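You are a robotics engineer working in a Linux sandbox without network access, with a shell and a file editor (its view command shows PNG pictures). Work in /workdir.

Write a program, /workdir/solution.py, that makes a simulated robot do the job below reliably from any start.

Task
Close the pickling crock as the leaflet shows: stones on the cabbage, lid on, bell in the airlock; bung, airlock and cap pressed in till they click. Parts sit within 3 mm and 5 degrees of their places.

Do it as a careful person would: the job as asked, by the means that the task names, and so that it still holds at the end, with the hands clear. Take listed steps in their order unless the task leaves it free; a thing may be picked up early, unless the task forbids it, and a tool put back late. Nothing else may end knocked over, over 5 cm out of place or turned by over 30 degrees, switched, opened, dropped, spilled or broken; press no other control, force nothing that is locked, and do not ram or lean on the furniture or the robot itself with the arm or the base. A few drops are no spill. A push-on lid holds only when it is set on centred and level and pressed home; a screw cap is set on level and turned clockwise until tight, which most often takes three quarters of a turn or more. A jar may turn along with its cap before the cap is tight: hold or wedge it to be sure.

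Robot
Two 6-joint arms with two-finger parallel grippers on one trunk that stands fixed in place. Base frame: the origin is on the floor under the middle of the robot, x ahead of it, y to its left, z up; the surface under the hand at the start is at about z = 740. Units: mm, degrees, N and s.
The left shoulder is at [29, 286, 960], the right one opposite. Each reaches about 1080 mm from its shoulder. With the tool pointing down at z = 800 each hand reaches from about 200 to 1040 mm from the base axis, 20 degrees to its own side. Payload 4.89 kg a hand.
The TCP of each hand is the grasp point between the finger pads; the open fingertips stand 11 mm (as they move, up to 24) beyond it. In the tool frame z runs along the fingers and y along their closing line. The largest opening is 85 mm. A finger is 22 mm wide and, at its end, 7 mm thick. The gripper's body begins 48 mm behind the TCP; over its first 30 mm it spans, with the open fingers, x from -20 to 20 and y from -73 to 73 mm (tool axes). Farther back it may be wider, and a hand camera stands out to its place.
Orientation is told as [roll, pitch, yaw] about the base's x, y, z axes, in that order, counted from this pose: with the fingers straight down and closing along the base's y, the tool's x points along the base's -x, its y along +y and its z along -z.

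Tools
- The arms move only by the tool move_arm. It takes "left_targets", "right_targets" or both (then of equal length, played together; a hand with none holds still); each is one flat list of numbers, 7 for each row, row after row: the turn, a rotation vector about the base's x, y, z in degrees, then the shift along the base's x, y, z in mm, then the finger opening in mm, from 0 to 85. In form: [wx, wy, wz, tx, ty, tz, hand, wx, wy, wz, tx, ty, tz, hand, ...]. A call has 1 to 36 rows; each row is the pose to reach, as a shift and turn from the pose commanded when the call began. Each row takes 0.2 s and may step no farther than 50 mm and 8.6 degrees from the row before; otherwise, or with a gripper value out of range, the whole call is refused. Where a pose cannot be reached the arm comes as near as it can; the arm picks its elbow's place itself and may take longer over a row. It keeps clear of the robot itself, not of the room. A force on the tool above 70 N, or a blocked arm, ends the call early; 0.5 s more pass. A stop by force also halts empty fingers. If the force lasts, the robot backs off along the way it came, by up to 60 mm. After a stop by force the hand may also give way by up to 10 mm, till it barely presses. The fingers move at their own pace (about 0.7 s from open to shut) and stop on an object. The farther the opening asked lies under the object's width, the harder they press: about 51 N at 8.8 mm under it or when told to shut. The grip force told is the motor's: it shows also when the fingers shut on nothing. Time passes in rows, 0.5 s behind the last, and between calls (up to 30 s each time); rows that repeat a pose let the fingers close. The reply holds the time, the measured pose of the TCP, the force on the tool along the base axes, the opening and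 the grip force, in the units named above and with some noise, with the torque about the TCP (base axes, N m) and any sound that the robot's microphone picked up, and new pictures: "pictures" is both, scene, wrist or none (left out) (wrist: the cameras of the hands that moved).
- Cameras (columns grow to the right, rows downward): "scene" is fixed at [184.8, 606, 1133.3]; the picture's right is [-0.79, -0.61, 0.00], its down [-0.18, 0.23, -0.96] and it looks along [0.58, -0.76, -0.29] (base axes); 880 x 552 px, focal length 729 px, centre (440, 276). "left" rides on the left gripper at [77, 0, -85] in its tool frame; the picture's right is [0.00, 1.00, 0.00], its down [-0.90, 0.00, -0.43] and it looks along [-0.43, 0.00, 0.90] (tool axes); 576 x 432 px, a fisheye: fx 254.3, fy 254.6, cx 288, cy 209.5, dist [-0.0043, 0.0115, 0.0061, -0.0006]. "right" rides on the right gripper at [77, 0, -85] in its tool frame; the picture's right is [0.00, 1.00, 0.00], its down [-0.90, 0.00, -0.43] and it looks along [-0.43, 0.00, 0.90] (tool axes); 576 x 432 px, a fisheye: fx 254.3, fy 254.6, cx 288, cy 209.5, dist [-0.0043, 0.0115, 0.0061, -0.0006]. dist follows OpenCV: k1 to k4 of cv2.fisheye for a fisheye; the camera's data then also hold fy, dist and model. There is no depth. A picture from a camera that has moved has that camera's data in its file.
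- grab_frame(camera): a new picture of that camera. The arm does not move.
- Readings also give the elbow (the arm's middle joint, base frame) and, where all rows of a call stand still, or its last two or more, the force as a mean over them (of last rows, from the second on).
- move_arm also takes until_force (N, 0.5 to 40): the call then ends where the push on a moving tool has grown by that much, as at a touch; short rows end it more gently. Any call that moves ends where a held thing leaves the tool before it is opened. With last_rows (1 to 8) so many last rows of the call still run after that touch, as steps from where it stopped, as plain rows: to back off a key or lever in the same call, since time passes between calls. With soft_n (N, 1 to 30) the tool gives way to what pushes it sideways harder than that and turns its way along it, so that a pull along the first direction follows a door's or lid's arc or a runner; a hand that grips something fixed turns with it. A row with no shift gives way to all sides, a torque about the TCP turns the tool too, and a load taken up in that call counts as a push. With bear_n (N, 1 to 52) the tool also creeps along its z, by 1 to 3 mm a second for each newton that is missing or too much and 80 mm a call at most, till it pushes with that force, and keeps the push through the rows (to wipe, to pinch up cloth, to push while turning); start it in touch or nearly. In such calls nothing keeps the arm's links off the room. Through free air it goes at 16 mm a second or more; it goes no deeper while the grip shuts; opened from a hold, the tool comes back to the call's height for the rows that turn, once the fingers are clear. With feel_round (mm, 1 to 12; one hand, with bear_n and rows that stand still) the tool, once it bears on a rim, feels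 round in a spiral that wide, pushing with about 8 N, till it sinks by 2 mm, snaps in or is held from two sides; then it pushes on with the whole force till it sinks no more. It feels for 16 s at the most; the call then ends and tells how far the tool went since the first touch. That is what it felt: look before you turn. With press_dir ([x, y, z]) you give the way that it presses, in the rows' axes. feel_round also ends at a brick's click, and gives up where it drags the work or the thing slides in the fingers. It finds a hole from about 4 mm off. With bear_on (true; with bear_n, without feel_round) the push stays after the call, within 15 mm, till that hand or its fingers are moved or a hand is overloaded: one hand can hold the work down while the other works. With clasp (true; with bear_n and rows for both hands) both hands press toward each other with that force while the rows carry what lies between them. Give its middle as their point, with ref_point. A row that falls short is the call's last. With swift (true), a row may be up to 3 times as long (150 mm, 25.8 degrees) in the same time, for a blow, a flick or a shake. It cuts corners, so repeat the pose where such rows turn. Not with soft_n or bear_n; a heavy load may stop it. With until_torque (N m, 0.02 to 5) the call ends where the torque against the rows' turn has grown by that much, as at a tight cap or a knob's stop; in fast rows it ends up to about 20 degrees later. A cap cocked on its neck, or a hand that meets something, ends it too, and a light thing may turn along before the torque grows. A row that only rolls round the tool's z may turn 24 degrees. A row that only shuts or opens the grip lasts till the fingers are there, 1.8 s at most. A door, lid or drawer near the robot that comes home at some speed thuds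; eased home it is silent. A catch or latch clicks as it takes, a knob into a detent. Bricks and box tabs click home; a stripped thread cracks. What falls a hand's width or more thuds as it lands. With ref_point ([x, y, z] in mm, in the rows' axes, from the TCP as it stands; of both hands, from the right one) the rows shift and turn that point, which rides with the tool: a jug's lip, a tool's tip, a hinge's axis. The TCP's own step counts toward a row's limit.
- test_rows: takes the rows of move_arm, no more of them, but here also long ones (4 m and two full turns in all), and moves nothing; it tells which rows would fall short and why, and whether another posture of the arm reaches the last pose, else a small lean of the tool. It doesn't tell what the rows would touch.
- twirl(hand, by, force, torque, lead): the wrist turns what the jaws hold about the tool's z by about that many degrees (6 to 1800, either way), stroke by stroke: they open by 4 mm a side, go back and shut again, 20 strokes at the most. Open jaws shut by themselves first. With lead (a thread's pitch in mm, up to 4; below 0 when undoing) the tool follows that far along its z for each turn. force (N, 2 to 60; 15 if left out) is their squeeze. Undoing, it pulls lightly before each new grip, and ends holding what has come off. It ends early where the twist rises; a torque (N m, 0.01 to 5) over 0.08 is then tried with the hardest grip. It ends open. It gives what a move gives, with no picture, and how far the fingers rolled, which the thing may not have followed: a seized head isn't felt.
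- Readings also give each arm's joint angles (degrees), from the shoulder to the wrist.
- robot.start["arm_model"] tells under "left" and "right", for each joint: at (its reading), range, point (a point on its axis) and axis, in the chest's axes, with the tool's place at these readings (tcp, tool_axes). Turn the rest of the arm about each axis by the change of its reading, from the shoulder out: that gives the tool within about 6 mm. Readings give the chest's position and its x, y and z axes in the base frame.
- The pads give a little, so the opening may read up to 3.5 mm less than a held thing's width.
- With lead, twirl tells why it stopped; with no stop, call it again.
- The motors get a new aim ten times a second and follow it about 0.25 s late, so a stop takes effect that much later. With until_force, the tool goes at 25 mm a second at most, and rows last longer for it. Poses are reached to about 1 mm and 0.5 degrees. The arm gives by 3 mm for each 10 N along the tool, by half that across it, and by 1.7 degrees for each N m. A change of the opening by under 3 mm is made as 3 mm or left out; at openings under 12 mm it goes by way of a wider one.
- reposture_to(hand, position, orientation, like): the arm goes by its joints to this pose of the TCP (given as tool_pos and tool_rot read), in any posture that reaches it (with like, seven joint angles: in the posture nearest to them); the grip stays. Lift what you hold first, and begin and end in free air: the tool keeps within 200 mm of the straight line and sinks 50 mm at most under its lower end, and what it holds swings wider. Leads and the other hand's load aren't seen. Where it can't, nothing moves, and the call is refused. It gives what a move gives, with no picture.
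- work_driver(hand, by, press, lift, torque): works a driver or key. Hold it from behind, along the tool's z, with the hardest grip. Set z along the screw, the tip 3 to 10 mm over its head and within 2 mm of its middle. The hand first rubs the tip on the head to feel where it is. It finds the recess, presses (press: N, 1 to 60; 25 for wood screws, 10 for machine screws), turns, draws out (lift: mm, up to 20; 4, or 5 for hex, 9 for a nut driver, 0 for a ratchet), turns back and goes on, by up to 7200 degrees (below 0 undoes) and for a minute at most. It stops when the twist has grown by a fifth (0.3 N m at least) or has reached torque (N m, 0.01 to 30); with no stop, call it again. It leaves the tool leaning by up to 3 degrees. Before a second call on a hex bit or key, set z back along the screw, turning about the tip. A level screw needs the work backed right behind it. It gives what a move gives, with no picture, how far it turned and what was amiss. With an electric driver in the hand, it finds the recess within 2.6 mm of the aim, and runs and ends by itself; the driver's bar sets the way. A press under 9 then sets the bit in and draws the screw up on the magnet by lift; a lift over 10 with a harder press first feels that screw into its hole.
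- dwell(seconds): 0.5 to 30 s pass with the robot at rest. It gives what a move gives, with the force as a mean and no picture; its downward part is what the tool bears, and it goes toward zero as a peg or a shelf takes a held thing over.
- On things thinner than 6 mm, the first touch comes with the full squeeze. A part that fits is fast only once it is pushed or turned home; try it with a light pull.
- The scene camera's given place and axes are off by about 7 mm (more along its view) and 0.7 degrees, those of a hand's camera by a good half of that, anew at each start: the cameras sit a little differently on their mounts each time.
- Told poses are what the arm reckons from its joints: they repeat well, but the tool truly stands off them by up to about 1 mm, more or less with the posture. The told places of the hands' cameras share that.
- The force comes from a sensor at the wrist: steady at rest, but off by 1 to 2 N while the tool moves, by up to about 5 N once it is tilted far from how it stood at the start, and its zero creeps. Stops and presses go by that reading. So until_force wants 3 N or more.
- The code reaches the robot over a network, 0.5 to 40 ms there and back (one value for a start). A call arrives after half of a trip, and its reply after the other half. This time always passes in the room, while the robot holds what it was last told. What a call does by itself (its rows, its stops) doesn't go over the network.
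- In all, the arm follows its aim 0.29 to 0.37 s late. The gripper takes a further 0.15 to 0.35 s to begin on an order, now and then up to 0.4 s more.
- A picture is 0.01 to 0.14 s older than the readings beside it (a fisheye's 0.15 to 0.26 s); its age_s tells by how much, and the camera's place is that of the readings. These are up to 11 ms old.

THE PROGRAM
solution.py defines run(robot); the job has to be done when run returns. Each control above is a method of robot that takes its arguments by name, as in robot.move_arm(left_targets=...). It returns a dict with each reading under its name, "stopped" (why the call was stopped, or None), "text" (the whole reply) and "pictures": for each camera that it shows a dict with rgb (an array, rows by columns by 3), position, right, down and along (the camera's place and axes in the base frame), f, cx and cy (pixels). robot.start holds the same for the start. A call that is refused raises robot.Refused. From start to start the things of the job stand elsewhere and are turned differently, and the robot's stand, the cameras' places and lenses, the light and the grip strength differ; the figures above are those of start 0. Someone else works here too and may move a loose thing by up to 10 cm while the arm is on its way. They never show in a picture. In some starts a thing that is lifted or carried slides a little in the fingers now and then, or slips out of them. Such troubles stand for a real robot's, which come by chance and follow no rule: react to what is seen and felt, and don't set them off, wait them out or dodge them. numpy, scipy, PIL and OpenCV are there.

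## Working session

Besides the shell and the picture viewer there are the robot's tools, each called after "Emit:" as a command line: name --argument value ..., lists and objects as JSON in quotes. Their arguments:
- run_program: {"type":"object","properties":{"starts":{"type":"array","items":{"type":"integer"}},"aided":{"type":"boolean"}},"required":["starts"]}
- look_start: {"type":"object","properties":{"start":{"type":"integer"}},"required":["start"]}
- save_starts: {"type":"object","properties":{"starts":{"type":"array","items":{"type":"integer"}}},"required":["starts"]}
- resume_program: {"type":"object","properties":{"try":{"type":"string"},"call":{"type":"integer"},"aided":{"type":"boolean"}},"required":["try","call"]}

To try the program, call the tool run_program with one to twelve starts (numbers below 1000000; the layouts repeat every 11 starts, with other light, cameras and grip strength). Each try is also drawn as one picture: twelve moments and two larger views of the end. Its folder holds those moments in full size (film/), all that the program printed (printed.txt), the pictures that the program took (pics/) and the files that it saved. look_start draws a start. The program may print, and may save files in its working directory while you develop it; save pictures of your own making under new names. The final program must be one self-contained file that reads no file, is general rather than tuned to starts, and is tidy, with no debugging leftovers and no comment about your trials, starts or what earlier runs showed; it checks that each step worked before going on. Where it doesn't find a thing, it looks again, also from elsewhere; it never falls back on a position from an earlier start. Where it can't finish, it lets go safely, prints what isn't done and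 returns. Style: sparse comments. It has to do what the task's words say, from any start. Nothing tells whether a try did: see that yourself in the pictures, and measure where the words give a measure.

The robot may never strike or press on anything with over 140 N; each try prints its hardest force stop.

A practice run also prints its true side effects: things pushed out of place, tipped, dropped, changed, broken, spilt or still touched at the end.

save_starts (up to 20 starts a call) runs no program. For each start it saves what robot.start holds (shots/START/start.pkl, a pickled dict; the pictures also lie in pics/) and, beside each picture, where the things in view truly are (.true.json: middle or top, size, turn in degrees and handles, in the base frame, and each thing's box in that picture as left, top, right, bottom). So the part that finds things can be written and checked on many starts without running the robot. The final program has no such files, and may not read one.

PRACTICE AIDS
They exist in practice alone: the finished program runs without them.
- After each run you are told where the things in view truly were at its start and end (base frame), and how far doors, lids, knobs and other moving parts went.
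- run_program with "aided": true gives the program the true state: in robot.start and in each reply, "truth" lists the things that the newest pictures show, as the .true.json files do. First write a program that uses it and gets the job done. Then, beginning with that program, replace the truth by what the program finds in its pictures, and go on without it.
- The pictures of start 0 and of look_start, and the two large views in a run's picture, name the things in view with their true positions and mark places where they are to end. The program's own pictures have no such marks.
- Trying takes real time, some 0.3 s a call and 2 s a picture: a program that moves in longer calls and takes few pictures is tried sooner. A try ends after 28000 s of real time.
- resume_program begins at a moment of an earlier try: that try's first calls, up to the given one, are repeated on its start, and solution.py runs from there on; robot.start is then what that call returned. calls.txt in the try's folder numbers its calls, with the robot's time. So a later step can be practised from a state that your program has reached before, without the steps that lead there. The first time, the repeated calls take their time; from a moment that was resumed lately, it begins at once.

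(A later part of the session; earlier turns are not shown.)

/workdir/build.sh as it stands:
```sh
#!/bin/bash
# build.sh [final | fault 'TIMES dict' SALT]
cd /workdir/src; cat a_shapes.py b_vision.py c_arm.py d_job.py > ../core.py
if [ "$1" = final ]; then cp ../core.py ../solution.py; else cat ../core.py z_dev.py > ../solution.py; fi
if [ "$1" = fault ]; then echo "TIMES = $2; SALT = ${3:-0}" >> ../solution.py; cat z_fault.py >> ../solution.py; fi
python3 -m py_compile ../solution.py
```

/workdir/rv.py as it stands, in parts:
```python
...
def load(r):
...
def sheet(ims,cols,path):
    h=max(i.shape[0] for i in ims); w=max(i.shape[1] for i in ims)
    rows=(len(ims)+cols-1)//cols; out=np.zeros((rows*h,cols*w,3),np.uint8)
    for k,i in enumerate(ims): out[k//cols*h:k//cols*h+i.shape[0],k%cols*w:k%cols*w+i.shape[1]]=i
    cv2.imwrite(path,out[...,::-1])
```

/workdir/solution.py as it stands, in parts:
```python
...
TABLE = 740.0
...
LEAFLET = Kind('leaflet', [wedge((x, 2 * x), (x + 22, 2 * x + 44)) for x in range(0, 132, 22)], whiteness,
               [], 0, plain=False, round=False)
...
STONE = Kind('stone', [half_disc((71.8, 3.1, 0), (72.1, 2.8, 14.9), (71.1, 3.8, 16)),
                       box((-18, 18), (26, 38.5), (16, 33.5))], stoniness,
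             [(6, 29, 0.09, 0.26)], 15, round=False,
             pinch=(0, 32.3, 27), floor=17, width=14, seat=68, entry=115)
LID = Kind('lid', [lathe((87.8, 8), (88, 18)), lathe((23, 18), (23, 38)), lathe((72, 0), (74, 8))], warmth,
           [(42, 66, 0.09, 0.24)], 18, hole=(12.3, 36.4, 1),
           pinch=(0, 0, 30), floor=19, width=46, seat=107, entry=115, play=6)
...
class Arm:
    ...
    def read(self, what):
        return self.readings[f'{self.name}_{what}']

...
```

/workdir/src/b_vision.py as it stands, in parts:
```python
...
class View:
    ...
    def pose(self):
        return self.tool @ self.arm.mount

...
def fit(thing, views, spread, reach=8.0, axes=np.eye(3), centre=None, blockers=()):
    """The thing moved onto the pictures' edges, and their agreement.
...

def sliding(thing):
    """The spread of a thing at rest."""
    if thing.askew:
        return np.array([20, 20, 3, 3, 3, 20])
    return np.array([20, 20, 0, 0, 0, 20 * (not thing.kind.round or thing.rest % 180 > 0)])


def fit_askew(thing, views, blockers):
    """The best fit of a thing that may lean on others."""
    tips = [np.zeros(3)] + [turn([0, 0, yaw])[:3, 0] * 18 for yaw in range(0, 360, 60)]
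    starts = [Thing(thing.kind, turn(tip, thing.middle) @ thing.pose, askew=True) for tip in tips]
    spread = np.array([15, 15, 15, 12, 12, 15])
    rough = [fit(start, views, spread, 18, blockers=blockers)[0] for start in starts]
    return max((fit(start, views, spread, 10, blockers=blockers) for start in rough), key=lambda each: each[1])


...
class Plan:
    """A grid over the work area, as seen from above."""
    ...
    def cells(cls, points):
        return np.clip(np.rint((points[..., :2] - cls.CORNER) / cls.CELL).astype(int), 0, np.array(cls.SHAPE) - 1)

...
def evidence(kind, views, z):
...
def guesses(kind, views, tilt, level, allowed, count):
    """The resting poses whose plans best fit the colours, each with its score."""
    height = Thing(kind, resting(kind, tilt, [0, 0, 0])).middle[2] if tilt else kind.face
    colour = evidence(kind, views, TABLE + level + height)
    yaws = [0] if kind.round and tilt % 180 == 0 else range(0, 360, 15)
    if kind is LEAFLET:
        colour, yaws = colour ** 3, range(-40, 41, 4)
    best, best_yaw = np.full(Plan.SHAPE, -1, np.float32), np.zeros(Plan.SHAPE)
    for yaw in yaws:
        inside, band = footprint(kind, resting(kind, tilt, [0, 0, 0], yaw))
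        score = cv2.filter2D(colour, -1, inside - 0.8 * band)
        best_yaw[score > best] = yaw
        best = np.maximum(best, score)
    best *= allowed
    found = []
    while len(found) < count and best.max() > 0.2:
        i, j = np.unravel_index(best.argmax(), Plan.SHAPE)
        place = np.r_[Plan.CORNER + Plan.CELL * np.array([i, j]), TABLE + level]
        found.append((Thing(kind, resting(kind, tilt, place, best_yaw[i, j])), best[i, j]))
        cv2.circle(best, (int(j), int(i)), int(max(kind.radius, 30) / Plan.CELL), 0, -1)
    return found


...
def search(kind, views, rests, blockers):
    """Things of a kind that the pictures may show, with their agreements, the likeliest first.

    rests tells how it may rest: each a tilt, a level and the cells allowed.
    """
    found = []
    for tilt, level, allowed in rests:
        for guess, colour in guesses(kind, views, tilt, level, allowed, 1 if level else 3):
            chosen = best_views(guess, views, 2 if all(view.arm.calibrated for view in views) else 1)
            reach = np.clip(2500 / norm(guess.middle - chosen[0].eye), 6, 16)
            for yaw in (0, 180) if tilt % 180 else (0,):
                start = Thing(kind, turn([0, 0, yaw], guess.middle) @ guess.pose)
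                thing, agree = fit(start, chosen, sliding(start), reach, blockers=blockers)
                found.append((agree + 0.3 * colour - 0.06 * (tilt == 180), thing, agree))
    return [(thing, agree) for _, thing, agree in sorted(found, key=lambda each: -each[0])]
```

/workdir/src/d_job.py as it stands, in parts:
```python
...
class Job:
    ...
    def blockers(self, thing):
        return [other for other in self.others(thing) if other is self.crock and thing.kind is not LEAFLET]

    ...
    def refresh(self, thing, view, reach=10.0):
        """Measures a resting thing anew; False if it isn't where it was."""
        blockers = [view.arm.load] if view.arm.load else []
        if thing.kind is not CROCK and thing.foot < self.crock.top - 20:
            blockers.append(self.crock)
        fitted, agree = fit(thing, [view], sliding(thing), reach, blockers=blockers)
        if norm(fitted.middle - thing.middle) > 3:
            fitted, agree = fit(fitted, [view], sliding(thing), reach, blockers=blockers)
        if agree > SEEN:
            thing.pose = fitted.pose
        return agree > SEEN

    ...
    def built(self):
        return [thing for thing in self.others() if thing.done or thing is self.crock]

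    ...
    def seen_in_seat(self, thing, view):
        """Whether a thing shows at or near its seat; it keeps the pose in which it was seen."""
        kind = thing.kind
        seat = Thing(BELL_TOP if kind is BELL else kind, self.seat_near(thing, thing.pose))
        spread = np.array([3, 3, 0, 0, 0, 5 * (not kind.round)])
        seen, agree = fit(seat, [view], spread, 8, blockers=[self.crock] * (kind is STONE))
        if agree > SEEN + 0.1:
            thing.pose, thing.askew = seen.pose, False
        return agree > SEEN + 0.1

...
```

```bash
cd /workdir && sed -n 341,640p src/d_job.py; cat src/z_dev.py src/z_fault.py
```

```text
        """The seat that is turned most like a pose."""
        seats = self.seats(thing)
        if len(seats) == 1:
            return seats[0]
        return frame((turn(swing(pose[:3, 2], UP)) @ pose)[:3, :3], seats[0][:3, 3])

    def spots(self, thing, heights):
        """Bare places on the table that both arms reach, the handiest first."""
        room = (self.bare > 0.6) & (heights.maps[0] <= TABLE) & (self.table > 0)
        room = cv2.morphologyEx(room.astype(np.uint8), cv2.MORPH_CLOSE, Plan.disc(5))
        room = cv2.distanceTransform(room, cv2.DIST_L2, 3)[2::4, 2::4] * Plan.CELL - thing.kind.radius
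        places = Plan.points(TABLE, 4)
        far = np.max([norm((places - arm.base)[..., :2], axis=-1) for arm in self.arms], 0)
        worth = np.minimum(room, 110) - 0.6 * np.maximum(far - 700, 0) - 0.05 * norm(places - thing.middle, axis=-1)
        worth[(room < 25) | (far > 880)] = -np.inf
        spots = []
        while len(spots) < 3 and np.isfinite(worth.max()):
            spots.append(places[np.unravel_index(worth.argmax(), worth.shape)])
            worth[norm(places - spots[-1], axis=-1) < 90] = -np.inf
        return spots

    def plan(self, thing):
        """The next move: straight into the crock, or else to lie handier on the table."""
        kind = thing.kind
        fitted = [other for other in self.built() if kind in (STONE, BELL) or other.kind in (AIRLOCK, BELL)]
        around, over = Heights(self.others(thing)), Heights(self.others(thing, *fitted))
        seats = [(raised(seat, 18 * (kind is BELL)), 0) for seat in self.seats(thing)]
        rise = kind.entry - (seats[0][0][2, 3] - TABLE) + 22

        def into_crock(start):
            if not (kind is BELL and start.rest or kind is LID and start.top > self.crock.top):
                return cheapest(pickups(start, 0, self.arms, around), seats, over, rise)

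        moves = [into_crock(thing)]
        if moves[0] and moves[0].cost < 6:
            return moves[0]
        spots = self.spots(thing, around)
        for tilt in (tilt for tilt in kind.rests if tilt <= thing.rest):
            stops = []
            for spot in spots:
                onward = None
                for yaw in range(0, 360, 30):
                    stop = Thing(kind, resting(kind, tilt, spot, yaw))
                    if yaw == 0 or not kind.round or tilt % 180:
                        onward = into_crock(stop)
                    if onward or tilt < thing.rest - 30:
                        stops.append((stop.pose, onward.cost + 3 if onward else 30))
            moves.append(cheapest(pickups(thing, tilt, self.arms, around), stops, around, 50))
        if not any(moves):
            raise GiveUp(f'there is no way to take the {kind.name} as it lies')
        return min(filter(None, moves), key=lambda move: move.cost)

    # ------------------------------------------------------------ handling

    def pick(self, thing, move):
        def grasp():
            return thing.pose @ inv(move.hold)

        arm, name = move.arm, thing.kind.name
        arm.grip = move.opening
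        self.go(arm, hover(thing, grasp(), move.opening))
        if not self.refresh(thing, arm.look(), 14):
            raise Retry(f'the {name} is not where it was')
        above = hover(thing, grasp(), move.opening)
        if norm((above - arm.tool)[:2, 3]) > 2.5 or norm(turn_between(arm.tool, above)) > 2:
            arm.straight(above)
        thing.balked.append(grasp())
        if arm.straight(grasp(), 4.5, until_force=6):
            raise Retry(f'the fingers met something on the way to the {name}')
        if not self.refresh(thing, arm.look()):
            raise Retry(f'the {name} is not between the fingers')
        if norm((grasp() - arm.tool)[:3, 3]) > 1.2 or norm(turn_between(arm.tool, grasp())) > 1.5:
            arm.straight(grasp(), 3, until_force=6)
        arm.set_grip(0)
        if arm.opening < 6:
            raise Retry(f'the fingers missed the {name}')
        hold = inv(arm.tool) @ thing.pose
        hold[1, 3] = move.hold[1, 3]
        hold[:3, :3] = (turn(turn_between(move.hold, hold) * [0, 1, 0]) @ move.hold)[:3, :3]
        arm.load, arm.hold = thing, hold
        thing.askew, thing.balked = False, []

    def check_hold(self, arm, view):
        """Measures how the load sits in the fingers."""
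        thing, axes = arm.load, arm.tool[:3, :3]
        if arm.opening < 6:
            raise Retry(f'the {thing.kind.name} has slipped out')
        pads = apply(arm.tool, [0, 0, fingertip(arm.opening) - 6])
        steady, agree = fit(thing, [view], [1, 0.5, 0.25, 0.15, 0.25, 0.15], 5, axes, pads)
        starts = [thing]
        if agree < 0.6:
            starts += [Thing(thing.kind, raised(turn(axes[:, 1] * pitch, pads) @ thing.pose, -drop))
                       for drop in (0, 6, 12) for pitch in (-30, -15, 0, 15, 30)]
        slid, slid_agree = max((fit(start, [view], [5, 0.5, 5, 0.3, 4, 0.3], 16, axes, pads) for start in starts),
                               key=lambda each: each[1])
        if max(agree, slid_agree) < SEEN:
            raise Retry(f'the {thing.kind.name} does not show between the fingers')
        thing.pose = slid.pose if slid_agree > agree + 0.1 else steady.pose
        arm.hold = inv(arm.tool) @ thing.pose

    def let_go(self, arm, play=14):
        arm.set_grip((arm.load.kind.width if arm.opening < 6 else arm.opening) + play)
        arm.load = None

    def set_down(self, thing, move):
        arm = move.arm
        self.go(arm, raised(move.goal, 25) @ inv(arm.hold))
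        self.check_hold(arm, arm.look())
        arm.straight(raised(move.goal, 9) @ inv(arm.hold), 8)
        arm.lower(16, 3.5, slow=11)
        self.let_go(arm)
        thing.pose = move.goal
        arm.straight(hover(thing, arm.tool, arm.opening))
        if not self.refresh(thing, arm.look(), 14):
            raise Retry(f'the {thing.kind.name} did not stay where it was put')

    def fit_in(self, thing, move):
        """Brings the load over its seat, lowers it in and lets go."""
        def above():
            return raised(self.seat_near(thing, move.goal), kind.entry - kind.seat + 7) @ inv(arm.hold)

        arm, kind = move.arm, thing.kind
        self.go(arm, above())
        for aside in ((0, 0), (1.3, 0), (-1.3, 0), (0, 1.3), (0, -1.3), (2.6, 0), (-2.6, 0)):
            for _ in range(3):
                view = arm.look()
                self.check_hold(arm, view)
                if kind is not LID and not self.refresh_base(view):
                    raise Retry('the crock is not where it was')
                goal = shift(apply(spin(tool_angles(arm.tool)[2]), [*aside, 0])) @ above()
                if norm((goal @ arm.hold - thing.pose)[:2, 3]) < 1.5 and norm(turn_between(arm.tool, goal)) < 1:
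                    break
                arm.straight(goal, 8)
            if self.lower_in(arm, thing, (goal @ arm.hold - thing.pose)[:2, 3]):
                return
            arm.straight(above(), 8)
        raise Retry(f'the {kind.name} does not go in')

    def lower_in(self, arm, thing, aside):
        """Lowers the load onto its seat; False where it stands on the rim."""
        kind = thing.kind
        if kind is BELL:
            depth = apply(arm.tool, hand_points(arm.opening))[:, 2].min() - TABLE - kind.entry - 2
            if arm.lower(depth, 3, aside, slow=3) and thing.pose[2, 3] > TABLE + kind.seat + 26:
                return False
            self.let_go(arm, 6)
            return True
        depth = thing.pose[2, 3] - TABLE - kind.seat + 4
        arm.lower(depth, 4, aside, slow=min(depth, 10))
        if arm.opening < 6:
            raise Retry(f'the {kind.name} slipped out')
        if thing.pose[2, 3] - TABLE - kind.seat > 4.5:
            return False
        if kind.clicks:
            thing.clicked = arm.press(32)
        self.let_go(arm)
        return True

    def push_home(self, thing):
        """Presses a part in from above with the fingertips."""
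        opening = {BUNG: 13, AIRLOCK: 27, CAP: 24}[thing.kind]
        top = np.r_[self.base().pose[:2, 3], TABLE + thing.kind.seat + thing.kind.height + 12]
        options = []
        for arm in self.arms:
            for lean in (0, 12, 24, 36):
                tool = aimed(top, [PAD_HALF * (lean > 0), 0, fingertip(opening)], arm.bearing(top), lean)
                if arm.posture(raised(tool, 20)):
                    options.append((arm.posture(tool)[0] + lean / 12, arm, tool))
        if not options:
            raise GiveUp(f'the {thing.kind.name} is out of reach')
        _, arm, tool = min(options, key=lambda option: option[0])
        arm.grip = opening
        self.go(arm, tool)
        if not arm.lower(17, 4, slow=12):
            raise Retry(f'the {thing.kind.name} is not on its seat')
        thing.clicked = arm.press(52)
        arm.straight(raised(arm.tool, 25))
        if not thing.clicked:
            raise Retry(f'the {thing.kind.name} did not click')

    def inspect(self, thing, arm):
        """Lifts the open hand off a thing and looks whether it sits in its place."""
        kind = thing.kind
        top = apply(self.seat_near(thing, thing.pose), [0, 0, max(kind.height, kind.entry - kind.seat)])
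        arm.straight(raised(arm.tool, max(top[2] + 14 - apply(arm.tool, hand_points(arm.opening))[:, 2].min(), 0)))
        arm.grip = 85.0
        _, pitch, yaw = tool_angles(arm.tool)
        for aside, distance in ((35 * (kind is BELL), 75), (50, 110)):
            arm.straight(arm.in_reach(aimed(top, [aside, 0, distance], yaw, -pitch)), 35)
            view = arm.look()
            if kind is not LID:
                self.refresh_base(view)
            if self.seen_in_seat(thing, view) and self.sits_well(thing) or thing.clicked:
                return True
        return False

    def check_stones(self, arm):
        """Looks that both stones still lie in their places, before the lid hides them."""
        view = self.view_crock(arm)
        seen = [self.seen_in_seat(stone, view) for stone in self.stones]
        for stone, shows in zip(self.stones, seen):
            stone.done = shows and self.sits_well(stone)
        if not all(stone.done for stone in self.stones):
            raise Retry('a stone has shifted')

    def put_back(self, arm):
        """Sets the load down, on a bare part of the table if it can, and lets go."""
        thing = arm.load
        if arm.opening > 6:
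            heights = Heights(self.others(thing))
            stops = [(resting(thing.kind, tilt, spot, yaw), 1 + tilt / 30) for spot in self.spots(thing, heights)
                     for tilt in thing.kind.rests for yaw in range(0, 360, 30)]
            move = cheapest([Move(0, arm, arm.hold, arm.opening + 14)], stops, heights, 50)
            if move:
                self.go(arm, raised(move.goal, 25) @ inv(arm.hold))
            arm.lower(thing.foot - TABLE + 8, 3.5)
        self.let_go(arm)

    def free_hands(self):
        for arm in self.arms:
            if arm.load:
                self.put_back(arm)
            if arm.grip == 0:
                arm.set_grip(50)
            if arm.tool[2, 3] < TABLE + 220:
                arm.straight(arm.in_reach(raised(arm.tool, 60)))

    def recover(self, thing):
        """Frees the hands after a step went wrong, and finds the crock and the thing again."""
        self.free_hands()
        if thing is not self.lid:
            view = self.view_crock(self.nearest_arm(self.crock.middle))
            for other in self.stones:
                if thing.kind is STONE and other.done and self.seen_in_seat(other, view):
                    other.done = self.sits_well(other)
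            if thing.kind is not STONE and self.seen_in_seat(thing, view):
                return
        self.relocate(thing)

    def place(self, thing):
        """Brings a thing into its seat, by way of the table if need be."""
        for _ in range(5):
            move = self.plan(thing)
            if thing is self.lid and move.final:
                self.check_stones(move.arm)
                move = self.plan(thing)
            self.pick(thing, move)
            if move.final:
                self.fit_in(thing, move)
                if not self.inspect(thing, move.arm):
                    raise Retry(f'the {thing.kind.name} is not in its place')
                return
            self.set_down(thing, move)
        raise Retry(f'the {thing.kind.name} could not be brought to hand')

    def install(self, thing):
        if thing.kind in (STONE, LID) or not self.sits_well(thing):
            self.place(thing)
        if thing.kind.clicks and not thing.clicked:
            self.push_home(thing)
        thing.done = True

    def work(self):
        self.survey()
        upset, troubles = None, 0
        while not all(thing.done for thing in self.steps):
            try:
                if upset:
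                    self.recover(upset)
                upset = next(thing for thing in self.steps if not thing.done)
                self.install(upset)
                upset = None
            except Retry as trouble:
                troubles += 1
                if troubles > 20:
                    raise
                print(f'Trying again: {trouble}.')

    def withdraw(self):
        for _ in range(3):
            try:
                self.free_hands()
                for arm in self.arms:
                    self.go(arm, arm.home)
                return
            except Retry as trouble:
                print(f'While withdrawing: {trouble}.')


def run(robot):
    job = Job(robot)
    for stage in (job.work, job.withdraw):
        try:
            stage()
        except (GiveUp, Retry, robot.Refused) as reason:
            print(f'Stopped: {reason}.')
    left = [thing.kind.name for thing in job.steps if not thing.done]
    print('Not done: ' + ', '.join(left) + '.' if left else 'The crock is closed.')


# ---- development shim
import pickle as _pk, time as _time, traceback as _tb, sys as _sys
_NAMES = {'crock': 'pickling crock', 'stone': 'pickling stone', 'lid': 'oak lid', 'bung': 'bored bung', 'airlock': 'airlock', 'bell': 'float bell', 'cap': 'airlock cap', 'holder': 'airlock holder', 'leaflet': 'leaflet'}
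_S = {'truth': [], 'clock': 0, 'n': 0, 'tr': {}}
def _say(*a): print('%3d %5.1f' % (_S['n'], _S['clock']), *a)
class _Rec:
    def __init__(s, robot):
        s.r = robot; s.start = robot.start; s.Refused = robot.Refused; s.log = []
    def __getattr__(s, name):
        def call(**kw):
            r = getattr(s.r, name)(**kw); _S['n'] += 1
            s.log.append((name, kw, {k: ({c: dict(p, rgb=None) for c, p in v.items()} if k == 'pictures' else v) for k, v in r.items()}))
            _S['clock'] = r.get('clock', _S['clock'])
            if name == 'grab_frame': _S['truth'] = r.get('truth') or []
            if name == 'move_arm':
                odd = [l for l in r['text'].split('\n') if not l.startswith(('clock', 'left_', 'right_', 'chest', 'left j', 'right j', 'stopped'))]
                st = r['stopped']
                if odd or (st and 'as was asked' not in st): _say('   !!', (st or '')[:200], [o[:160] for o in odd])
            return r
        return call
def _err(thing):
    if thing.pose is None: return 'none'
    T = [t for t in _S['truth'] if t['name'] == _NAMES[thing.kind.name]]
    s = '%s %s t%.1f' % (thing.kind.name, thing.middle.round(1).tolist(), thing.tilt)
    if T:
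        t = min(T, key=lambda t: norm(thing.middle - t['centre']))
        s += ' err %s T%s' % ((thing.middle - t['centre']).round(1).tolist(), t['tilt'])
        if thing.kind is STONE: s += ' dyaw %.1f' % wrap(heading(thing.pose[:3, 0]) - t['yaw'])
    return s
def _trace(owner, name, fmt):
    f = getattr(owner, name)
    def g(*a, **k):
        t = _time.process_time(); r = f(*a, **k)
        m = fmt(r, *a, **k)
        if m: _say(name, m, '(%.1fs)' % (_time.process_time() - t) if _time.process_time() - t > 1.5 else '')
        return r
    setattr(owner, name, staticmethod(g) if isinstance(vars(owner).get(name), staticmethod) else g)
_me = _sys.modules.get(__name__)
_fit = fit
def fit(*a, **k):
    r = _fit(*a, **k); _S.setdefault('q', []).append(round(float(r[1]), 2)); return r
def _q(n=1): return 'q%s' % _S.get('q', [])[-n:]
def _mv(m): return '%s %s cost %.1f open %.0f place %s %s' % (m.arm.name, 'final' if m.final else 'RELAY', m.cost, m.opening, (m.goal @ inv(m.hold))[:3, 3].round().tolist(), tool_angles(m.goal @ inv(m.hold)).round().tolist())
_trace(Job, 'plan', lambda r, s, t: '%s pick %s %s' % (t.kind.name, tool_angles(t.pose @ inv(r.hold)).round().tolist(), _mv(r)))
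_trace(Job, 'identify', lambda r, s, t, v: '%s q%.2f' % (_err(t), agreement(t, best_views(t, v, 2), s.blockers(t)) if t.pose is not None else 0))
_trace(Job, 'examine', lambda r, s, t, place, *a: 'at %s: %s q%.2f %s' % (place[:2].round(), _err(r[0]), r[1], 'ASKEW' * r[0].askew) if r[0] else 'nothing')
_trace(Job, 'refresh', lambda r, s, t, *a, **k: '%s %s %s' % (r, _err(t), _q()))
_trace(Job, 'calibrate', lambda r, s, arm, v: '%s %s %s' % (arm.name, (arm.mount - CAMERA_MOUNT)[:3, 3].round(1), turn_between(CAMERA_MOUNT, arm.mount).round(2)))
_trace(Job, 'check_hold', lambda r, s, arm, v: '%s %s w%.1f' % (_err(arm.load), _q(2), arm.opening))
_trace(Job, 'pick', lambda r, s, t, m: 'w%.1f f%.0f F%s' % (m.arm.opening, m.arm.read('finger_force'), m.arm.force))
_trace(Job, 'inspect', lambda r, s, t, arm: '%s off %s' % (r, (t.middle - apply(s.seat_near(t, t.pose), t.kind.middle)).round(1)))
_trace(Job, 'seen_in_seat', lambda r, s, t, v: '%s %s %s' % (r, _err(t), _q()))
_trace(Arm, 'press', lambda r, arm, most: '%s F%s z%.1f' % (r, arm.force, arm.tool[2, 3]))
_trace(Arm, 'lower', lambda r, arm, *a, **k: '%s F%s foot-seat %s' % (bool(r), arm.force, '%.1f' % (arm.load.pose[2, 3] - TABLE - arm.load.kind.seat) if arm.load else ''))
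_run = run
def run(robot):
    rec = _Rec(robot)
    import io, contextlib
    buf = io.StringIO()
    try:
        with contextlib.redirect_stdout(buf): _run(rec)
    except Exception: _tb.print_exc(file=buf)
    finally:
        if type(robot).__name__ == 'Replay': print(buf.getvalue())
        else:
            open('log.txt', 'w').write(buf.getvalue())
            print('\n'.join(l for l in buf.getvalue().split('\n') if l and (not l[:3].strip().isdigit() or '!!' in l and 'snap' not in l)))
        if type(robot).__name__ != 'Replay': _pk.dump((dict(robot.start, pictures={}), rec.log), open('rec.pkl', 'wb'))

# ---- practice only: the fingers open on the way, once for each thing
_follow = Arm.follow
def _faulty(self, poses, **options):
    t = self.load
    if 'rng' not in _S: _S['rng'] = np.random.default_rng(int(abs(sum(self.robot.start['left_tool_pos']) * 1000 + self.robot.start['right_tool_pos'][0] * 77)) + SALT); _S['dropped'] = []
    if t and _sys._getframe(1).f_code.co_name == 'travel' and _S['dropped'].count(t) < TIMES.get(t.kind.name, 0) and len(poses) >= 6:
        _S['dropped'].append(t)
        k = int(_S['rng'].integers(3, min(len(poses), 30)))
        start = self.tool; poses = (poses + [poses[-1]] * 3)[:k + 3]
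        rows = [[*turn_between(start, p), *(p - start)[:3, 3], 0 if i < k else min(self.opening + 30, 85)] for i, p in enumerate(poses)]
        if max(norm(r[:3]) for r in rows) < 170:
            self.readings = self.robot.move_arm(**{self.name + '_targets': [float(x) for r in rows for x in r]})
            t.pose = self.tool @ self.hold
            self.command([np.r_[0, 0, 0, 0, 0, 0]] * 3)
            _say('INJECTED', t.kind.name, 'row', k, t.middle.round())
            return 'let the held thing go'
    return _follow(self, poses, **options)
Arm.follow = _faulty
```

```bash
cd /workdir && cat rv.py ev2.py t_survey.py lg v8.py v9.py replay.py; ls runs | tail -30
```

```text
"""load views from a rec.pkl"""
import pickle, re, sys, glob
import solution as S
from solution import *
N={v:k for k,v in S._NAMES.items()}
KINDS={k.name:k for k in (LEAFLET,CROCK,HOLDER,STONE,LID,BUNG,AIRLOCK,BELL,CAP)}
class FA: pass
def folder(r): return glob.glob('runs/%03d_*'%r)[0] if isinstance(r,int) else r
def pics(d,e): return sorted([f for f in glob.glob(d+'/pics/*.'+e) if '/000_' not in f and 'true' not in f],key=lambda f:int(f.split('/')[-1].split('_')[0]))
def load(r):
    d=folder(r)
    import os,json
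    if os.path.exists(d+'/rec.pkl'): start,log=pickle.load(open(d+'/rec.pkl','rb'))
    else:
        start={}; log=[('x',{},{})]*500
        nums=[int(l.split()[0]) for l in open(d+'/calls.txt') if 'grab' in l]
        for n,f in zip(nums,pics(d,'json')):
            c=os.path.basename(f)[:-5].split('_')[1]
            p=json.load(open(f)); T=frame(np.array([p['right'],p['down'],p['along']]).T,p['position'])@inv(CAMERA_MOUNT)
            log[n-1]=('grab_frame',{'camera':c},{'pictures':{c:p},'left_tool_pos':0,c+'_tool_pos':T[:3,3],c+'_tool_rot':tool_angles(T),c+'_opening':85})
    txt=open(d+('/log.txt' if os.path.exists(d+'/log.txt') else '/printed.txt')).read()
    arms={}
    for n in ('left','right'):
        a=FA(); a.calibrated=True; a.name=n; a.mount=CAMERA_MOUNT.copy(); a.balance=np.ones(3,np.float32)
        m=re.findall(r'calibrate %s \[(.*?)\] \[(.*?)\]'%n,txt)
        if m:
            t,w=[np.array(x.split(),float) for x in m[-1]]
            a.mount=frame((turn(w)@CAMERA_MOUNT)[:3,:3],CAMERA_MOUNT[:3,3]+t)
        arms[n]=a
    views={}; rd=start; files=iter(pics(d,'png'))
    for i,(name,kw,rep) in enumerate(log,1):
        if 'left_tool_pos' in rep: rd=rep
        if name=='grab_frame' and kw['camera'] in arms:
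            a=arms[kw['camera']]; a.tool=tool_pose(rd[a.name+'_tool_pos'],rd[a.name+'_tool_rot']); a.opening=rd[a.name+'_opening']
            p=dict(rep['pictures'][a.name]); p['rgb']=cv2.imread(next(files))[...,::-1].copy()
            v=View(a,p); v.rgb=p['rgb']; v.truth=rep.get('truth') or []; v.n=i; views[i]=v
    for a in arms.values():
        vs=[v for v in views.values() if v.arm is a][:3]
        if vs: c=table_colour(vs); a.grey=c.mean(); a.balance=(c.mean()/c).astype(np.float32)
    src=open(d+'/solution.py').read() if os.path.exists(d+'/solution.py') else ''
    m=re.search(r'^PRESET = (.*)$',src,re.M)
    if m:
        P=eval(m.group(1))
        for n,a in arms.items(): a.mount=np.array(P['mount'][n]); a.balance=np.array(P['balance'][n],np.float32)
    return views,log,start
def true_things(v,name=None):
    out=[]
    for t in v.truth:
        if t['name'] not in N or t['name']=='leaflet': continue
        k=KINDS[N[t['name']]]
        if name and k.name!=name: continue
        p=spin(t['yaw'])@turn([0,t['tilt'] if t['tilt']>10 else 0,0])@shift(-k.middle)
        c=np.array(t['centre'],float)
        if k is CROCK: c[2]=740+k.middle[2]-0
        out.append(Thing(k,shift(c)@p))
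    return out
def draw(v,things=(),scale=2,box=None,reach=4,blockers=(),gain=1):
    im=cv2.resize(np.clip(v.rgb*float(gain),0,255).astype(np.uint8),None,fx=scale,fy=scale,interpolation=cv2.INTER_CUBIC)
    for th in things:
        pts,off,w,g=match(v,th,reach,blockers)
        for p,o,ww in zip(v.project(pts),off,w):
            col=(0,255,0) if ww>0.5 and abs(o)<1 else (255,255,0) if ww>0.5 else (255,0,0)
            cv2.circle(im,tuple(np.rint((p+0.5)*scale-0.5).astype(int).tolist()),1,col,-1)
    if box: im=im[box[1]*scale:box[3]*scale,box[0]*scale:box[2]*scale]
    im=im.copy(); cv2.putText(im,str(v.n),(5,20),0,0.7,(0,255,255),2)
    return im
def sheet(ims,cols,path):
    h=max(i.shape[0] for i in ims); w=max(i.shape[1] for i in ims)
    rows=(len(ims)+cols-1)//cols; out=np.zeros((rows*h,cols*w,3),np.uint8)
    for k,i in enumerate(ims): out[k//cols*h:k//cols*h+i.shape[0],k%cols*w:k%cols*w+i.shape[1]]=i
    cv2.imwrite(path,out[...,::-1])
"""refresh cases from recorded runs, judged against the truth, for several z spreads"""
from rv import *
import cases, collections
res=collections.defaultdict(list)
for d in sorted(sum([glob.glob('runs/'+p) for p in sys.argv[1:]],[])):
    V,log,st=load(d)
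    for c in cases.cases(d):
        if c['what']!='refresh': continue
        v=V[max(k for k in V if k<=c['n'])]
        things=[Thing(KINDS[n],p,done=dn) for n,p,dn in c['things']]
        th=Thing(KINDS[c['kind']],c['pose']); crock=[t for t in things if t.kind is CROCK][0]
        T=true_things(v,c['kind'])
        if not T: continue
        t=min(T,key=lambda t:norm(t.middle-th.middle))
        if norm(t.middle-th.middle)>8 or abs(th.tilt-th.rest)>1: continue
        bl=[things[c['load']]] if c['load'] is not None else []
        if th.kind is not CROCK and th.foot<crock.top-20: bl.append(crock)
        on=th.kind is LID and th.foot>800
        key=c['kind']+(' on' if on else '')+(' '+things[c['load']].kind.name if c['load'] is not None else '')
        row=[]
        for z,extra in ((0,0),(0.7,0),(0.7,1),(1.5,1)):
            sp=sliding(th).astype(float); sp[2]=z
            f,q=fit(th,[v],sp,10,blockers=bl+[o for o in things if o.done and o.foot>th.foot+5]*(on and extra))
            row+=[norm((f.middle-t.middle)[:2]),q]
        res[key].append(row)
for k,r in sorted(res.items()):
    r=np.array(r); print('%-16s n%3d'%(k,len(r)),' | '.join('e %.2f max %.1f q %.2f min %.2f'%(np.sqrt((r[:,i]**2).mean()),r[:,i].max(),r[:,i+1].mean(),r[:,i+1].min()) for i in (0,2,4,6)))
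from rv import *
import time, os
def survey(d,cal):
    V,log,st=load(d)
    class R: start=pickle.load(open('shots/0/start.pkl','rb'))
    job=Job(R); views=[V[k] for k in sorted(V)[:6]]
    if not cal:
        for v in views: v.arm.mount=CAMERA_MOUNT; v.arm.calibrated=False
    job.map_table(views)
    truth=[t for v in views for t in v.truth]
    if not truth:
        from t_plan import truth as tr
        truth=tr(int(d.split('start')[1]))
    out=[]
    for th in job.things[:int(os.environ.get("NT",10 if cal else 6))]:
        job.identify(th,views)
        if th.pose is not None:
            T=[t for t in truth if N.get(t['name'])==th.kind.name]
            e=min(norm((th.middle-t['centre'])[:2]) for t in T) if T else -1
            out.append('%s %.1f q%.2f'%(th.kind.name,e,agreement(th,best_views(th,views,2),job.blockers(th)))+(' %s %.0f'%((th.middle-T[0]['centre']).round(),wrap(heading(th.pose[:3,0])-T[0]['yaw']-90)) if th.kind is LEAFLET and T else ''))
        else: out.append(th.kind.name.upper()+' MISS')
    print(d,cal,' | '.join(out))
if __name__=='__main__':
  for d in sorted(sum([glob.glob('runs/'+p) for p in sys.argv[1:]],[])):
    for cal in (0,1): survey(d,cal)
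#!/bin/bash
# lg RUN PATTERN [before] [after]
grep -m1 -B${3:-3} -A${4:-10} -E "$2" runs/$1/log.txt | cut -c1-190 | sed 's/refresh True/r/; s/check_hold/ch/' | awk '{$1=$1};1'
"""v8.py RUN:n,n,n ... : contact sheet of chosen pictures (the first one at or after each call)"""
from rv import *
ims=[]
for a in sys.argv[1:]:
    d,ns=a.split(':'); V,log,st=load('runs/'+d)
    for n in ns.split(','):
        v=V[min(k for k in V if k>=int(n))]; ims.append(draw(v,[],1))
sheet(ims,3,'v/a.png')
"""v9.py RUN:n,n.. [kinds]: pictures with the true outlines' matches"""
from rv import *
ims=[]
for a in sys.argv[1:]:
    d,ns,ks=a.split(':'); V,log,st=load('runs/'+d)
    for n in ns.split(','):
        v=V[min(k for k in V if k>=int(n))]; ims.append(draw(v,[t for t in true_things(v) if t.kind.name in ks.split(',')],1 if len(sys.argv)>3 else 2))
sheet(ims,3 if len(sys.argv)>3 else 2,'v/a.png')
"""runs the present solution.py against a recorded run, as far as they agree"""
import sys, solution, cases
R=cases.Replay(sys.argv[1])
if len(sys.argv)>2: R.log=R.log[:int(sys.argv[2])]
try: solution.run(R)
except cases.Done: pass
012_start10
012_start2
012_start3
012_start4
012_start5
012_start6
012_start7
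012_start8
012_start9
013_start11
013_start12
013_start13
013_start14
013_start15
013_start16
013_start17
013_start18
013_start19
013_start20
013_start21
013_start22
014_start3
015_start3
016_start3
017_start23
017_start24
017_start25
017_start26
017_start27
017_start28
```

```bash
cd /workdir && sed -i 's/\*(on and extra)/*int(on and extra)/' ev2.py && time python3 ev2.py '017*' '013_start1[2-9]' 2>&1 | tail -30
```

```text
airlock          n 36 e 0.97 max 2.6 q 0.96 min 0.84 | e 0.96 max 2.6 q 0.96 min 0.86 | e 0.96 max 2.6 q 0.96 min 0.86 | e 0.98 max 2.6 q 0.96 min 0.87
bell             n 18 e 0.78 max 1.4 q 0.98 min 0.93 | e 0.77 max 1.4 q 0.98 min 0.93 | e 0.77 max 1.4 q 0.98 min 0.93 | e 0.77 max 1.4 q 0.98 min 0.93
bung             n 22 e 0.74 max 1.3 q 0.97 min 0.94 | e 0.75 max 1.3 q 0.97 min 0.94 | e 0.75 max 1.3 q 0.97 min 0.94 | e 0.84 max 1.5 q 0.97 min 0.92
cap              n 18 e 0.73 max 1.3 q 0.98 min 0.97 | e 0.73 max 1.4 q 0.99 min 0.96 | e 0.73 max 1.4 q 0.99 min 0.96 | e 0.79 max 1.6 q 0.98 min 0.96
crock            n 78 e 0.95 max 2.0 q 0.85 min 0.13 | e 0.90 max 1.8 q 0.90 min 0.13 | e 0.90 max 1.8 q 0.90 min 0.13 | e 0.89 max 1.8 q 0.93 min 0.13
crock lid        n  8 e 3.83 max 6.3 q 0.71 min 0.53 | e 3.06 max 5.4 q 0.79 min 0.55 | e 3.06 max 5.4 q 0.79 min 0.55 | e 1.28 max 2.4 q 0.86 min 0.72
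crock stone      n 47 e 1.26 max 2.6 q 0.75 min 0.46 | e 1.25 max 2.8 q 0.81 min 0.52 | e 1.25 max 2.8 q 0.81 min 0.52 | e 0.97 max 2.2 q 0.93 min 0.76
lid              n 33 e 0.82 max 2.0 q 0.89 min 0.22 | e 0.74 max 1.6 q 0.96 min 0.40 | e 0.74 max 1.6 q 0.96 min 0.40 | e 0.71 max 1.6 q 1.00 min 0.96
lid on           n 41 e 0.98 max 1.8 q 0.75 min 0.51 | e 0.98 max 1.8 q 0.76 min 0.58 | e 0.99 max 1.9 q 0.90 min 0.72 | e 1.03 max 2.0 q 0.90 min 0.72
lid on airlock   n 12 e 1.45 max 2.3 q 0.57 min 0.35 | e 1.41 max 2.3 q 0.70 min 0.60 | e 1.40 max 2.3 q 0.90 min 0.84 | e 1.42 max 2.3 q 0.91 min 0.87
lid on bell      n  8 e 0.85 max 1.6 q 0.79 min 0.76 | e 0.85 max 1.5 q 0.79 min 0.77 | e 0.86 max 1.5 q 0.99 min 0.95 | e 0.87 max 1.6 q 0.99 min 0.95
lid on bung      n  8 e 1.03 max 1.6 q 0.90 min 0.73 | e 0.95 max 1.5 q 0.97 min 0.87 | e 0.95 max 1.5 q 0.97 min 0.87 | e 0.92 max 1.5 q 0.97 min 0.87
lid on cap       n 22 e 0.74 max 1.7 q 0.76 min 0.74 | e 0.78 max 1.7 q 0.77 min 0.74 | e 0.80 max 1.7 q 0.97 min 0.88 | e 0.84 max 1.7 q 0.97 min 0.88
stone            n 83 e 1.45 max 4.2 q 0.89 min 0.65 | e 1.45 max 4.2 q 0.90 min 0.59 | e 1.45 max 4.2 q 0.90 min 0.59 | e 1.48 max 4.1 q 0.90 min 0.60
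real	8m45.907s
user	8m51.956s
sys	0m2.423s
```

```bash
cd /workdir && python3 - <<'E'
import re
p='src/b_vision.py'; s=open(p).read()
old=s[s.index('def sliding(thing):'):s.index('def fit_askew')]
new='''def slide(thing, views, reach, blockers=(), spread=20):
    """Fits a thing that can only move along what it rests on."""
    if thing.askew:
        return fit(thing, views, [spread, spread, 3, 3, 3, spread], reach, blockers=blockers)
    turns = not thing.kind.round or thing.rest % 180 > 0
    fitted, agree = fit(thing, views, [spread, spread, 1.5, 0, 0, spread * turns], reach, blockers=blockers)
    fitted.pose[2, 3] = thing.pose[2, 3]
    return fitted, agree


'''
s=s.replace(old,new)
s=s.replace("fit(start, chosen, sliding(start), reach, blockers=blockers)","slide(start, chosen, reach, blockers)")
open(p,'w').write(s)
p='src/d_job.py'; s=open(p).read()
s=s.replace('''            blockers.append(self.crock)
        fitted, agree = fit(thing, [view], sliding(thing), reach, blockers=blockers)
        if norm(fitted.middle - thing.middle) > 3:
            fitted, agree = fit(fitted, [view], sliding(thing), reach, blockers=blockers)
''','''            blockers.append(self.crock)
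        if thing.kind is LID:
            blockers += [other for other in self.built() if other.kind.seat > LID.seat]
        fitted, agree = slide(thing, [view], reach, blockers)
        if norm(fitted.middle - thing.middle) > 3:
            fitted, agree = slide(fitted, [view], reach, blockers)
''')
s=s.replace('''        spread = np.array([3, 3, 0, 0, 0, 5 * (not kind.round)])
        seen, agree = fit(seat, [view], spread, 8, blockers=[self.crock] * (kind is STONE))
''','''        seen, agree = slide(seat, [view], 8, [self.crock] * (kind is STONE), 4)
''')
open(p,'w').write(s)
E
grep -n sliding src/*.py *.py | grep -v -E '^(core|solution)' | head; ./build.sh
cat > t_leaf.py <<'E'
from rv import *
import solution as S
for d in sorted(sum([glob.glob('runs/'+p) for p in sys.argv[1:]],[])):
    V,log,st=load(d); views=[V[k] for k in sorted(V)[:6]]
    c=evidence(LEAFLET,views,TABLE)
    T=[t for v in views for t in v.truth if t['name']=='leaflet']
    print(d,T[0] if T else None)
    im=(np.dstack([c,c,c])*255).astype(np.uint8)
    if T:
        i,j=Plan.cells(np.array(T[0]['centre'])); cv2.circle(im,(int(j),int(i)),3,(255,0,0),-1)
    globals().setdefault('ims',[]).append(im[::-1,::-1][:400,130:670])
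sheet(ims,3,'v/a.png')
E
python3 t_leaf.py '013*' | cut -c1-220
```

```text
ev.py:26:        a,qa=fit(th,[v],sliding(th),10,blockers=bl)
ev.py:27:        neg=[fit(Thing(th.kind,shift([x,y,0])@th.pose),[v],sliding(th),14,blockers=bl) for x,y in ((20,0),(-20,0),(0,20),(0,-20),(45,20),(-30,45))]
ev2.py:22:            sp=sliding(th).astype(float); sp[2]=z
fitc.py:46:    f,a=fit(th,[v],sliding(th),10,blockers=b); print(v.n,(f.pose[:2,3]-[823,-172]).round(1),round(a,2))
t4.py:6:    fa,qa=fit(a,[v],[3,3,0,0,0,0],6); fl,ql=fit(lid,[v],sliding(lid),6)
t4.py:10:    fa,qa=fit(a,[v],[3,3,0,0,0,0],6,blockers=[b]); fl,ql=fit(lid,[v],sliding(lid),6,blockers=[b]); fb,qb=fit(b,[v],[1,1,.3,.3,.3,0],5)
runs/013_start11 {'name': 'leaflet', 'centre': [1070.0, -176.0, 873.0], 'size': [420.0, 193.0, 265.0], 'yaw': -88.0, 'tilt': 0, 'foot_top_z': [740.0, 1005.0]}
runs/013_start12 None
runs/013_start13 None
runs/013_start14 None
runs/013_start15 {'name': 'leaflet', 'centre': [1111.0, -308.0, 873.0], 'size': [420.0, 193.0, 265.0], 'yaw': -89.0, 'tilt': 0, 'foot_top_z': [740.0, 1005.0]}
runs/013_start16 {'name': 'leaflet', 'centre': [1048.0, -236.0, 873.0], 'size': [420.0, 193.0, 265.0], 'yaw': -96.0, 'tilt': 0, 'foot_top_z': [740.0, 1005.0]}
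runs/013_start17 {'name': 'leaflet', 'centre': [1067.0, -180.0, 873.0], 'size': [420.0, 193.0, 265.0], 'yaw': -96.0, 'tilt': 0, 'foot_top_z': [740.0, 1005.0]}
runs/013_start18 None
runs/013_start19 None
runs/013_start20 {'name': 'leaflet', 'centre': [1066.0, -232.0, 873.0], 'size': [420.0, 193.0, 265.0], 'yaw': -83.0, 'tilt': 0, 'foot_top_z': [740.0, 1005.0]}
runs/013_start21 None
runs/013_start22 {'name': 'leaflet', 'centre': [1069.0, -176.0, 873.0], 'size': [420.0, 193.0, 265.0], 'yaw': -88.0, 'tilt': 0, 'foot_top_z': [740.0, 1005.0]}
```

View /workdir/v/a.png

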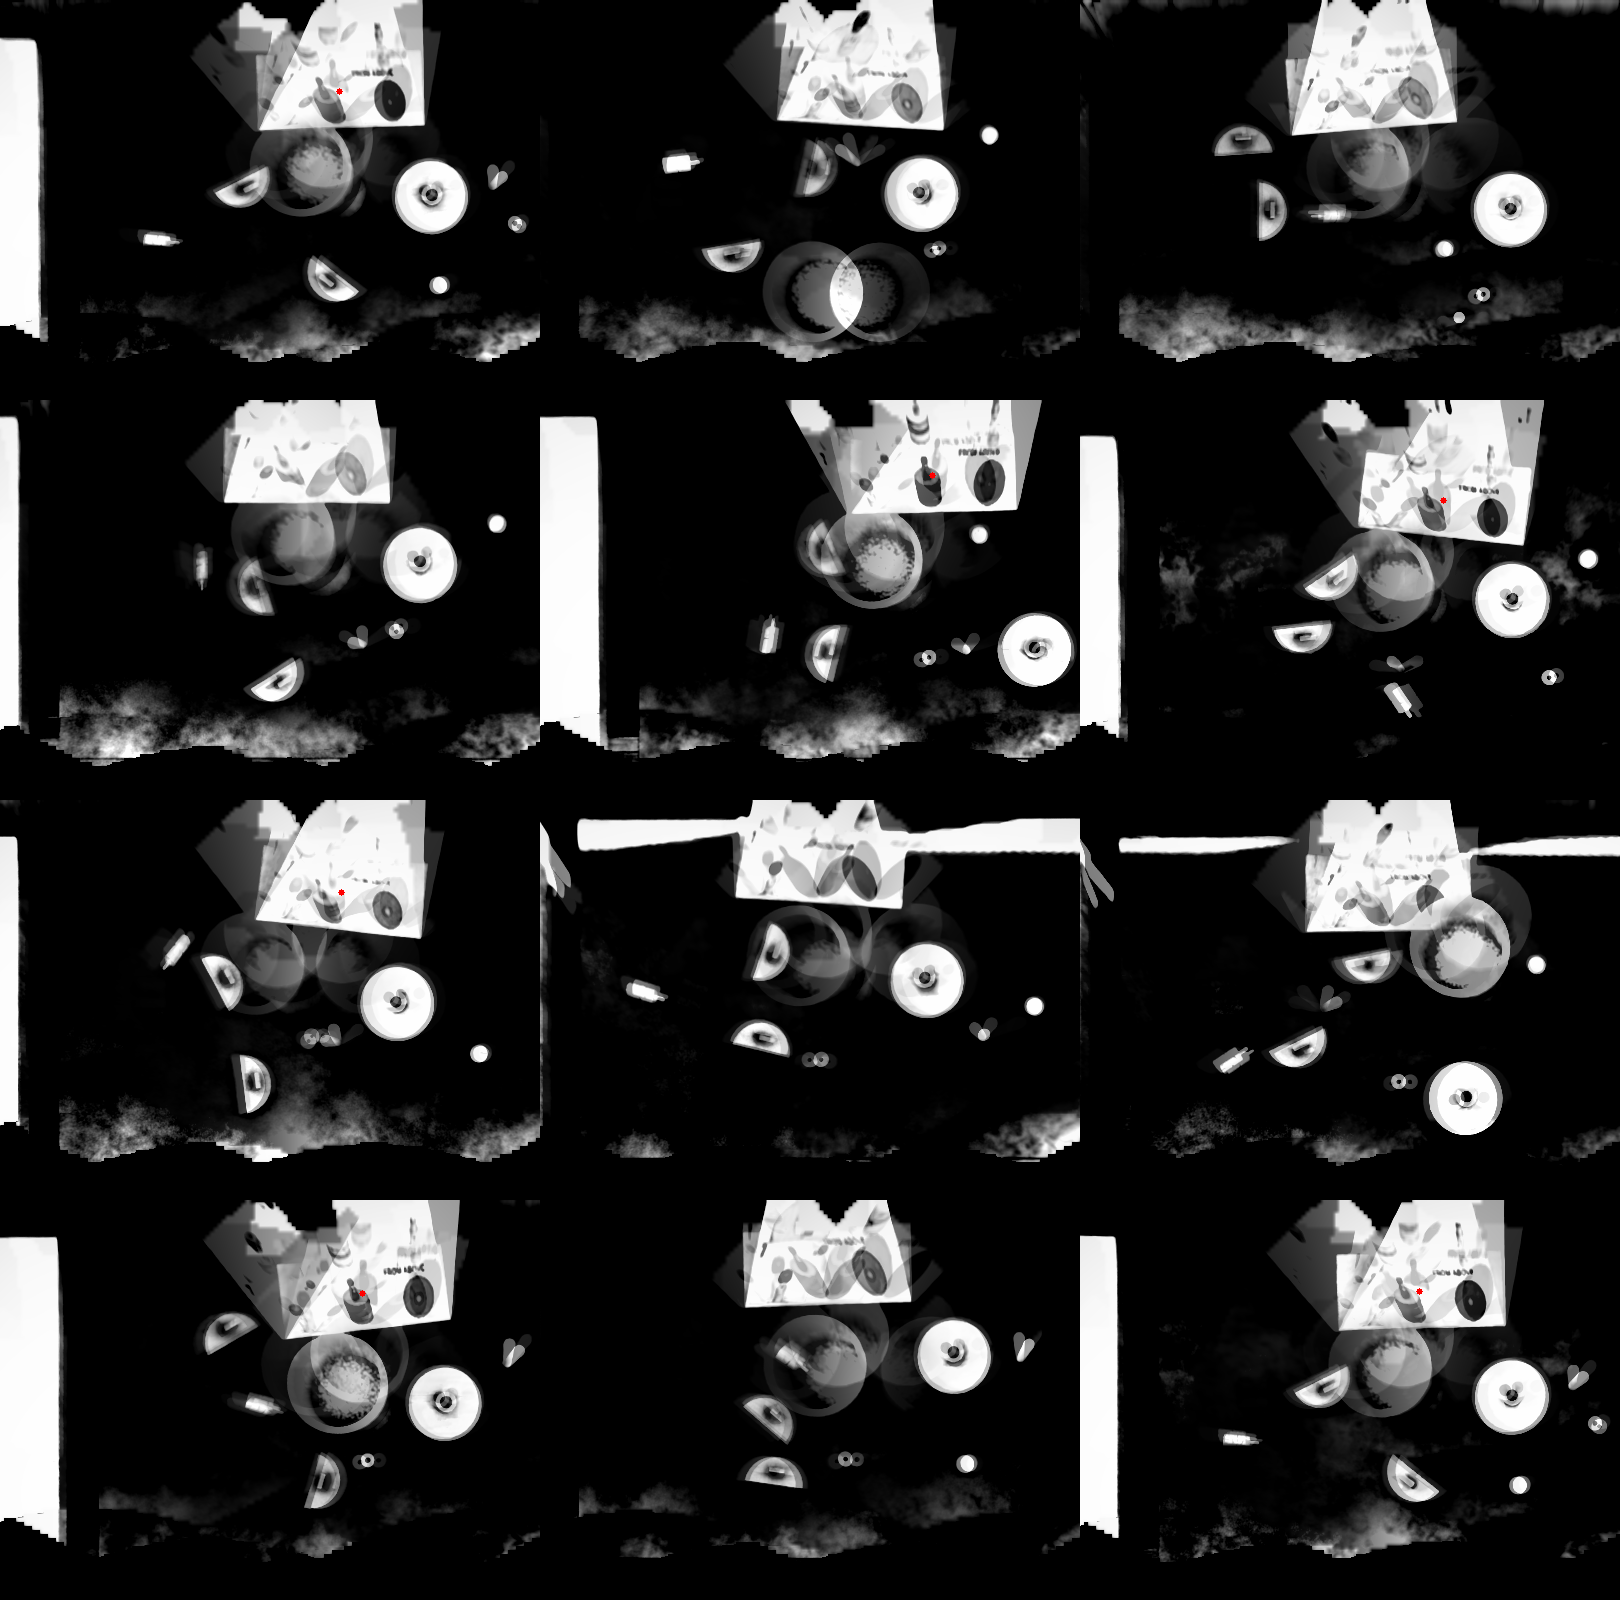

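View /workdir/start0/pics/000_scene.png

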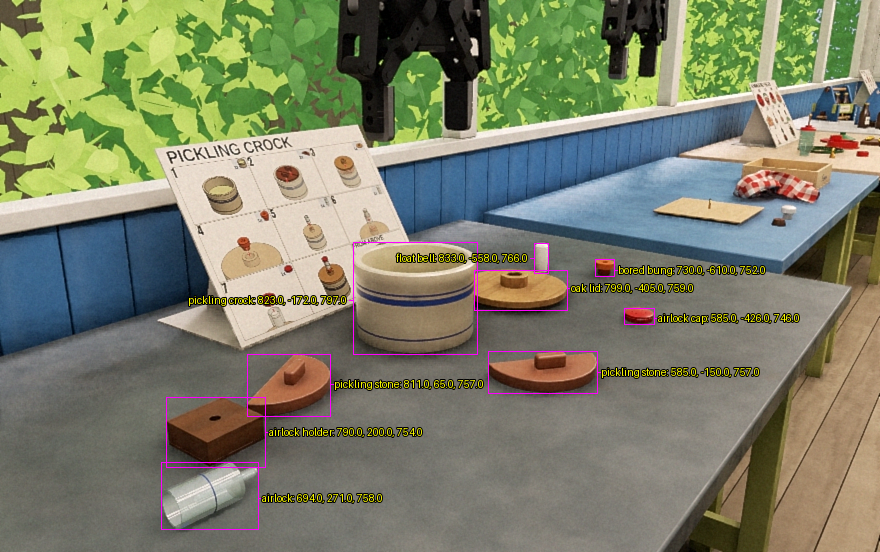

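```bash
cd /workdir && sed -i 's/colour, yaws = colour \*\* 3, range/colour, yaws = 3 * colour ** 3, range/' src/b_vision.py && ./build.sh && time NT=1 python3 t_survey.py '013*' '012*' | grep ^runs | grep ' 1 '
```

```text
runs/012_start1 1 leaflet -1.0 q0.62
runs/012_start10 1 LEAFLET MISS
runs/012_start2 1 leaflet -1.0 q0.52
runs/012_start3 1 leaflet -1.0 q0.48
runs/012_start4 1 leaflet 28.9 q0.69 [-29.  -1.  -1.] 1
runs/012_start5 1 leaflet 27.1 q0.61 [-27.   4.  -1.] -0
runs/012_start6 1 LEAFLET MISS
runs/012_start7 1 leaflet -1.0 q0.61
runs/012_start8 1 LEAFLET MISS
runs/012_start9 1 leaflet 24.4 q0.53 [-24.  -4.  -1.] 0
runs/013_start11 1 leaflet 27.1 q0.43 [-27.  -1.  -1.] -0
runs/013_start12 1 LEAFLET MISS
runs/013_start13 1 leaflet -1.0 q0.49
runs/013_start14 1 leaflet -1.0 q0.55
runs/013_start15 1 leaflet 29.3 q0.66 [-29.   1.  -1.] 1
runs/013_start16 1 LEAFLET MISS
runs/013_start17 1 leaflet 27.5 q0.56 [-27.   3.  -1.] -0
runs/013_start18 1 leaflet -1.0 q0.52
runs/013_start19 1 LEAFLET MISS
runs/013_start20 1 leaflet 32.7 q0.36 [-25. -21.  -1.] -0
runs/013_start21 1 LEAFLET MISS
runs/013_start22 1 leaflet 26.1 q0.57 [-26.  -1.  -1.] -0
real	1m19.218s
user	1m19.847s
sys	0m1.494s
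```

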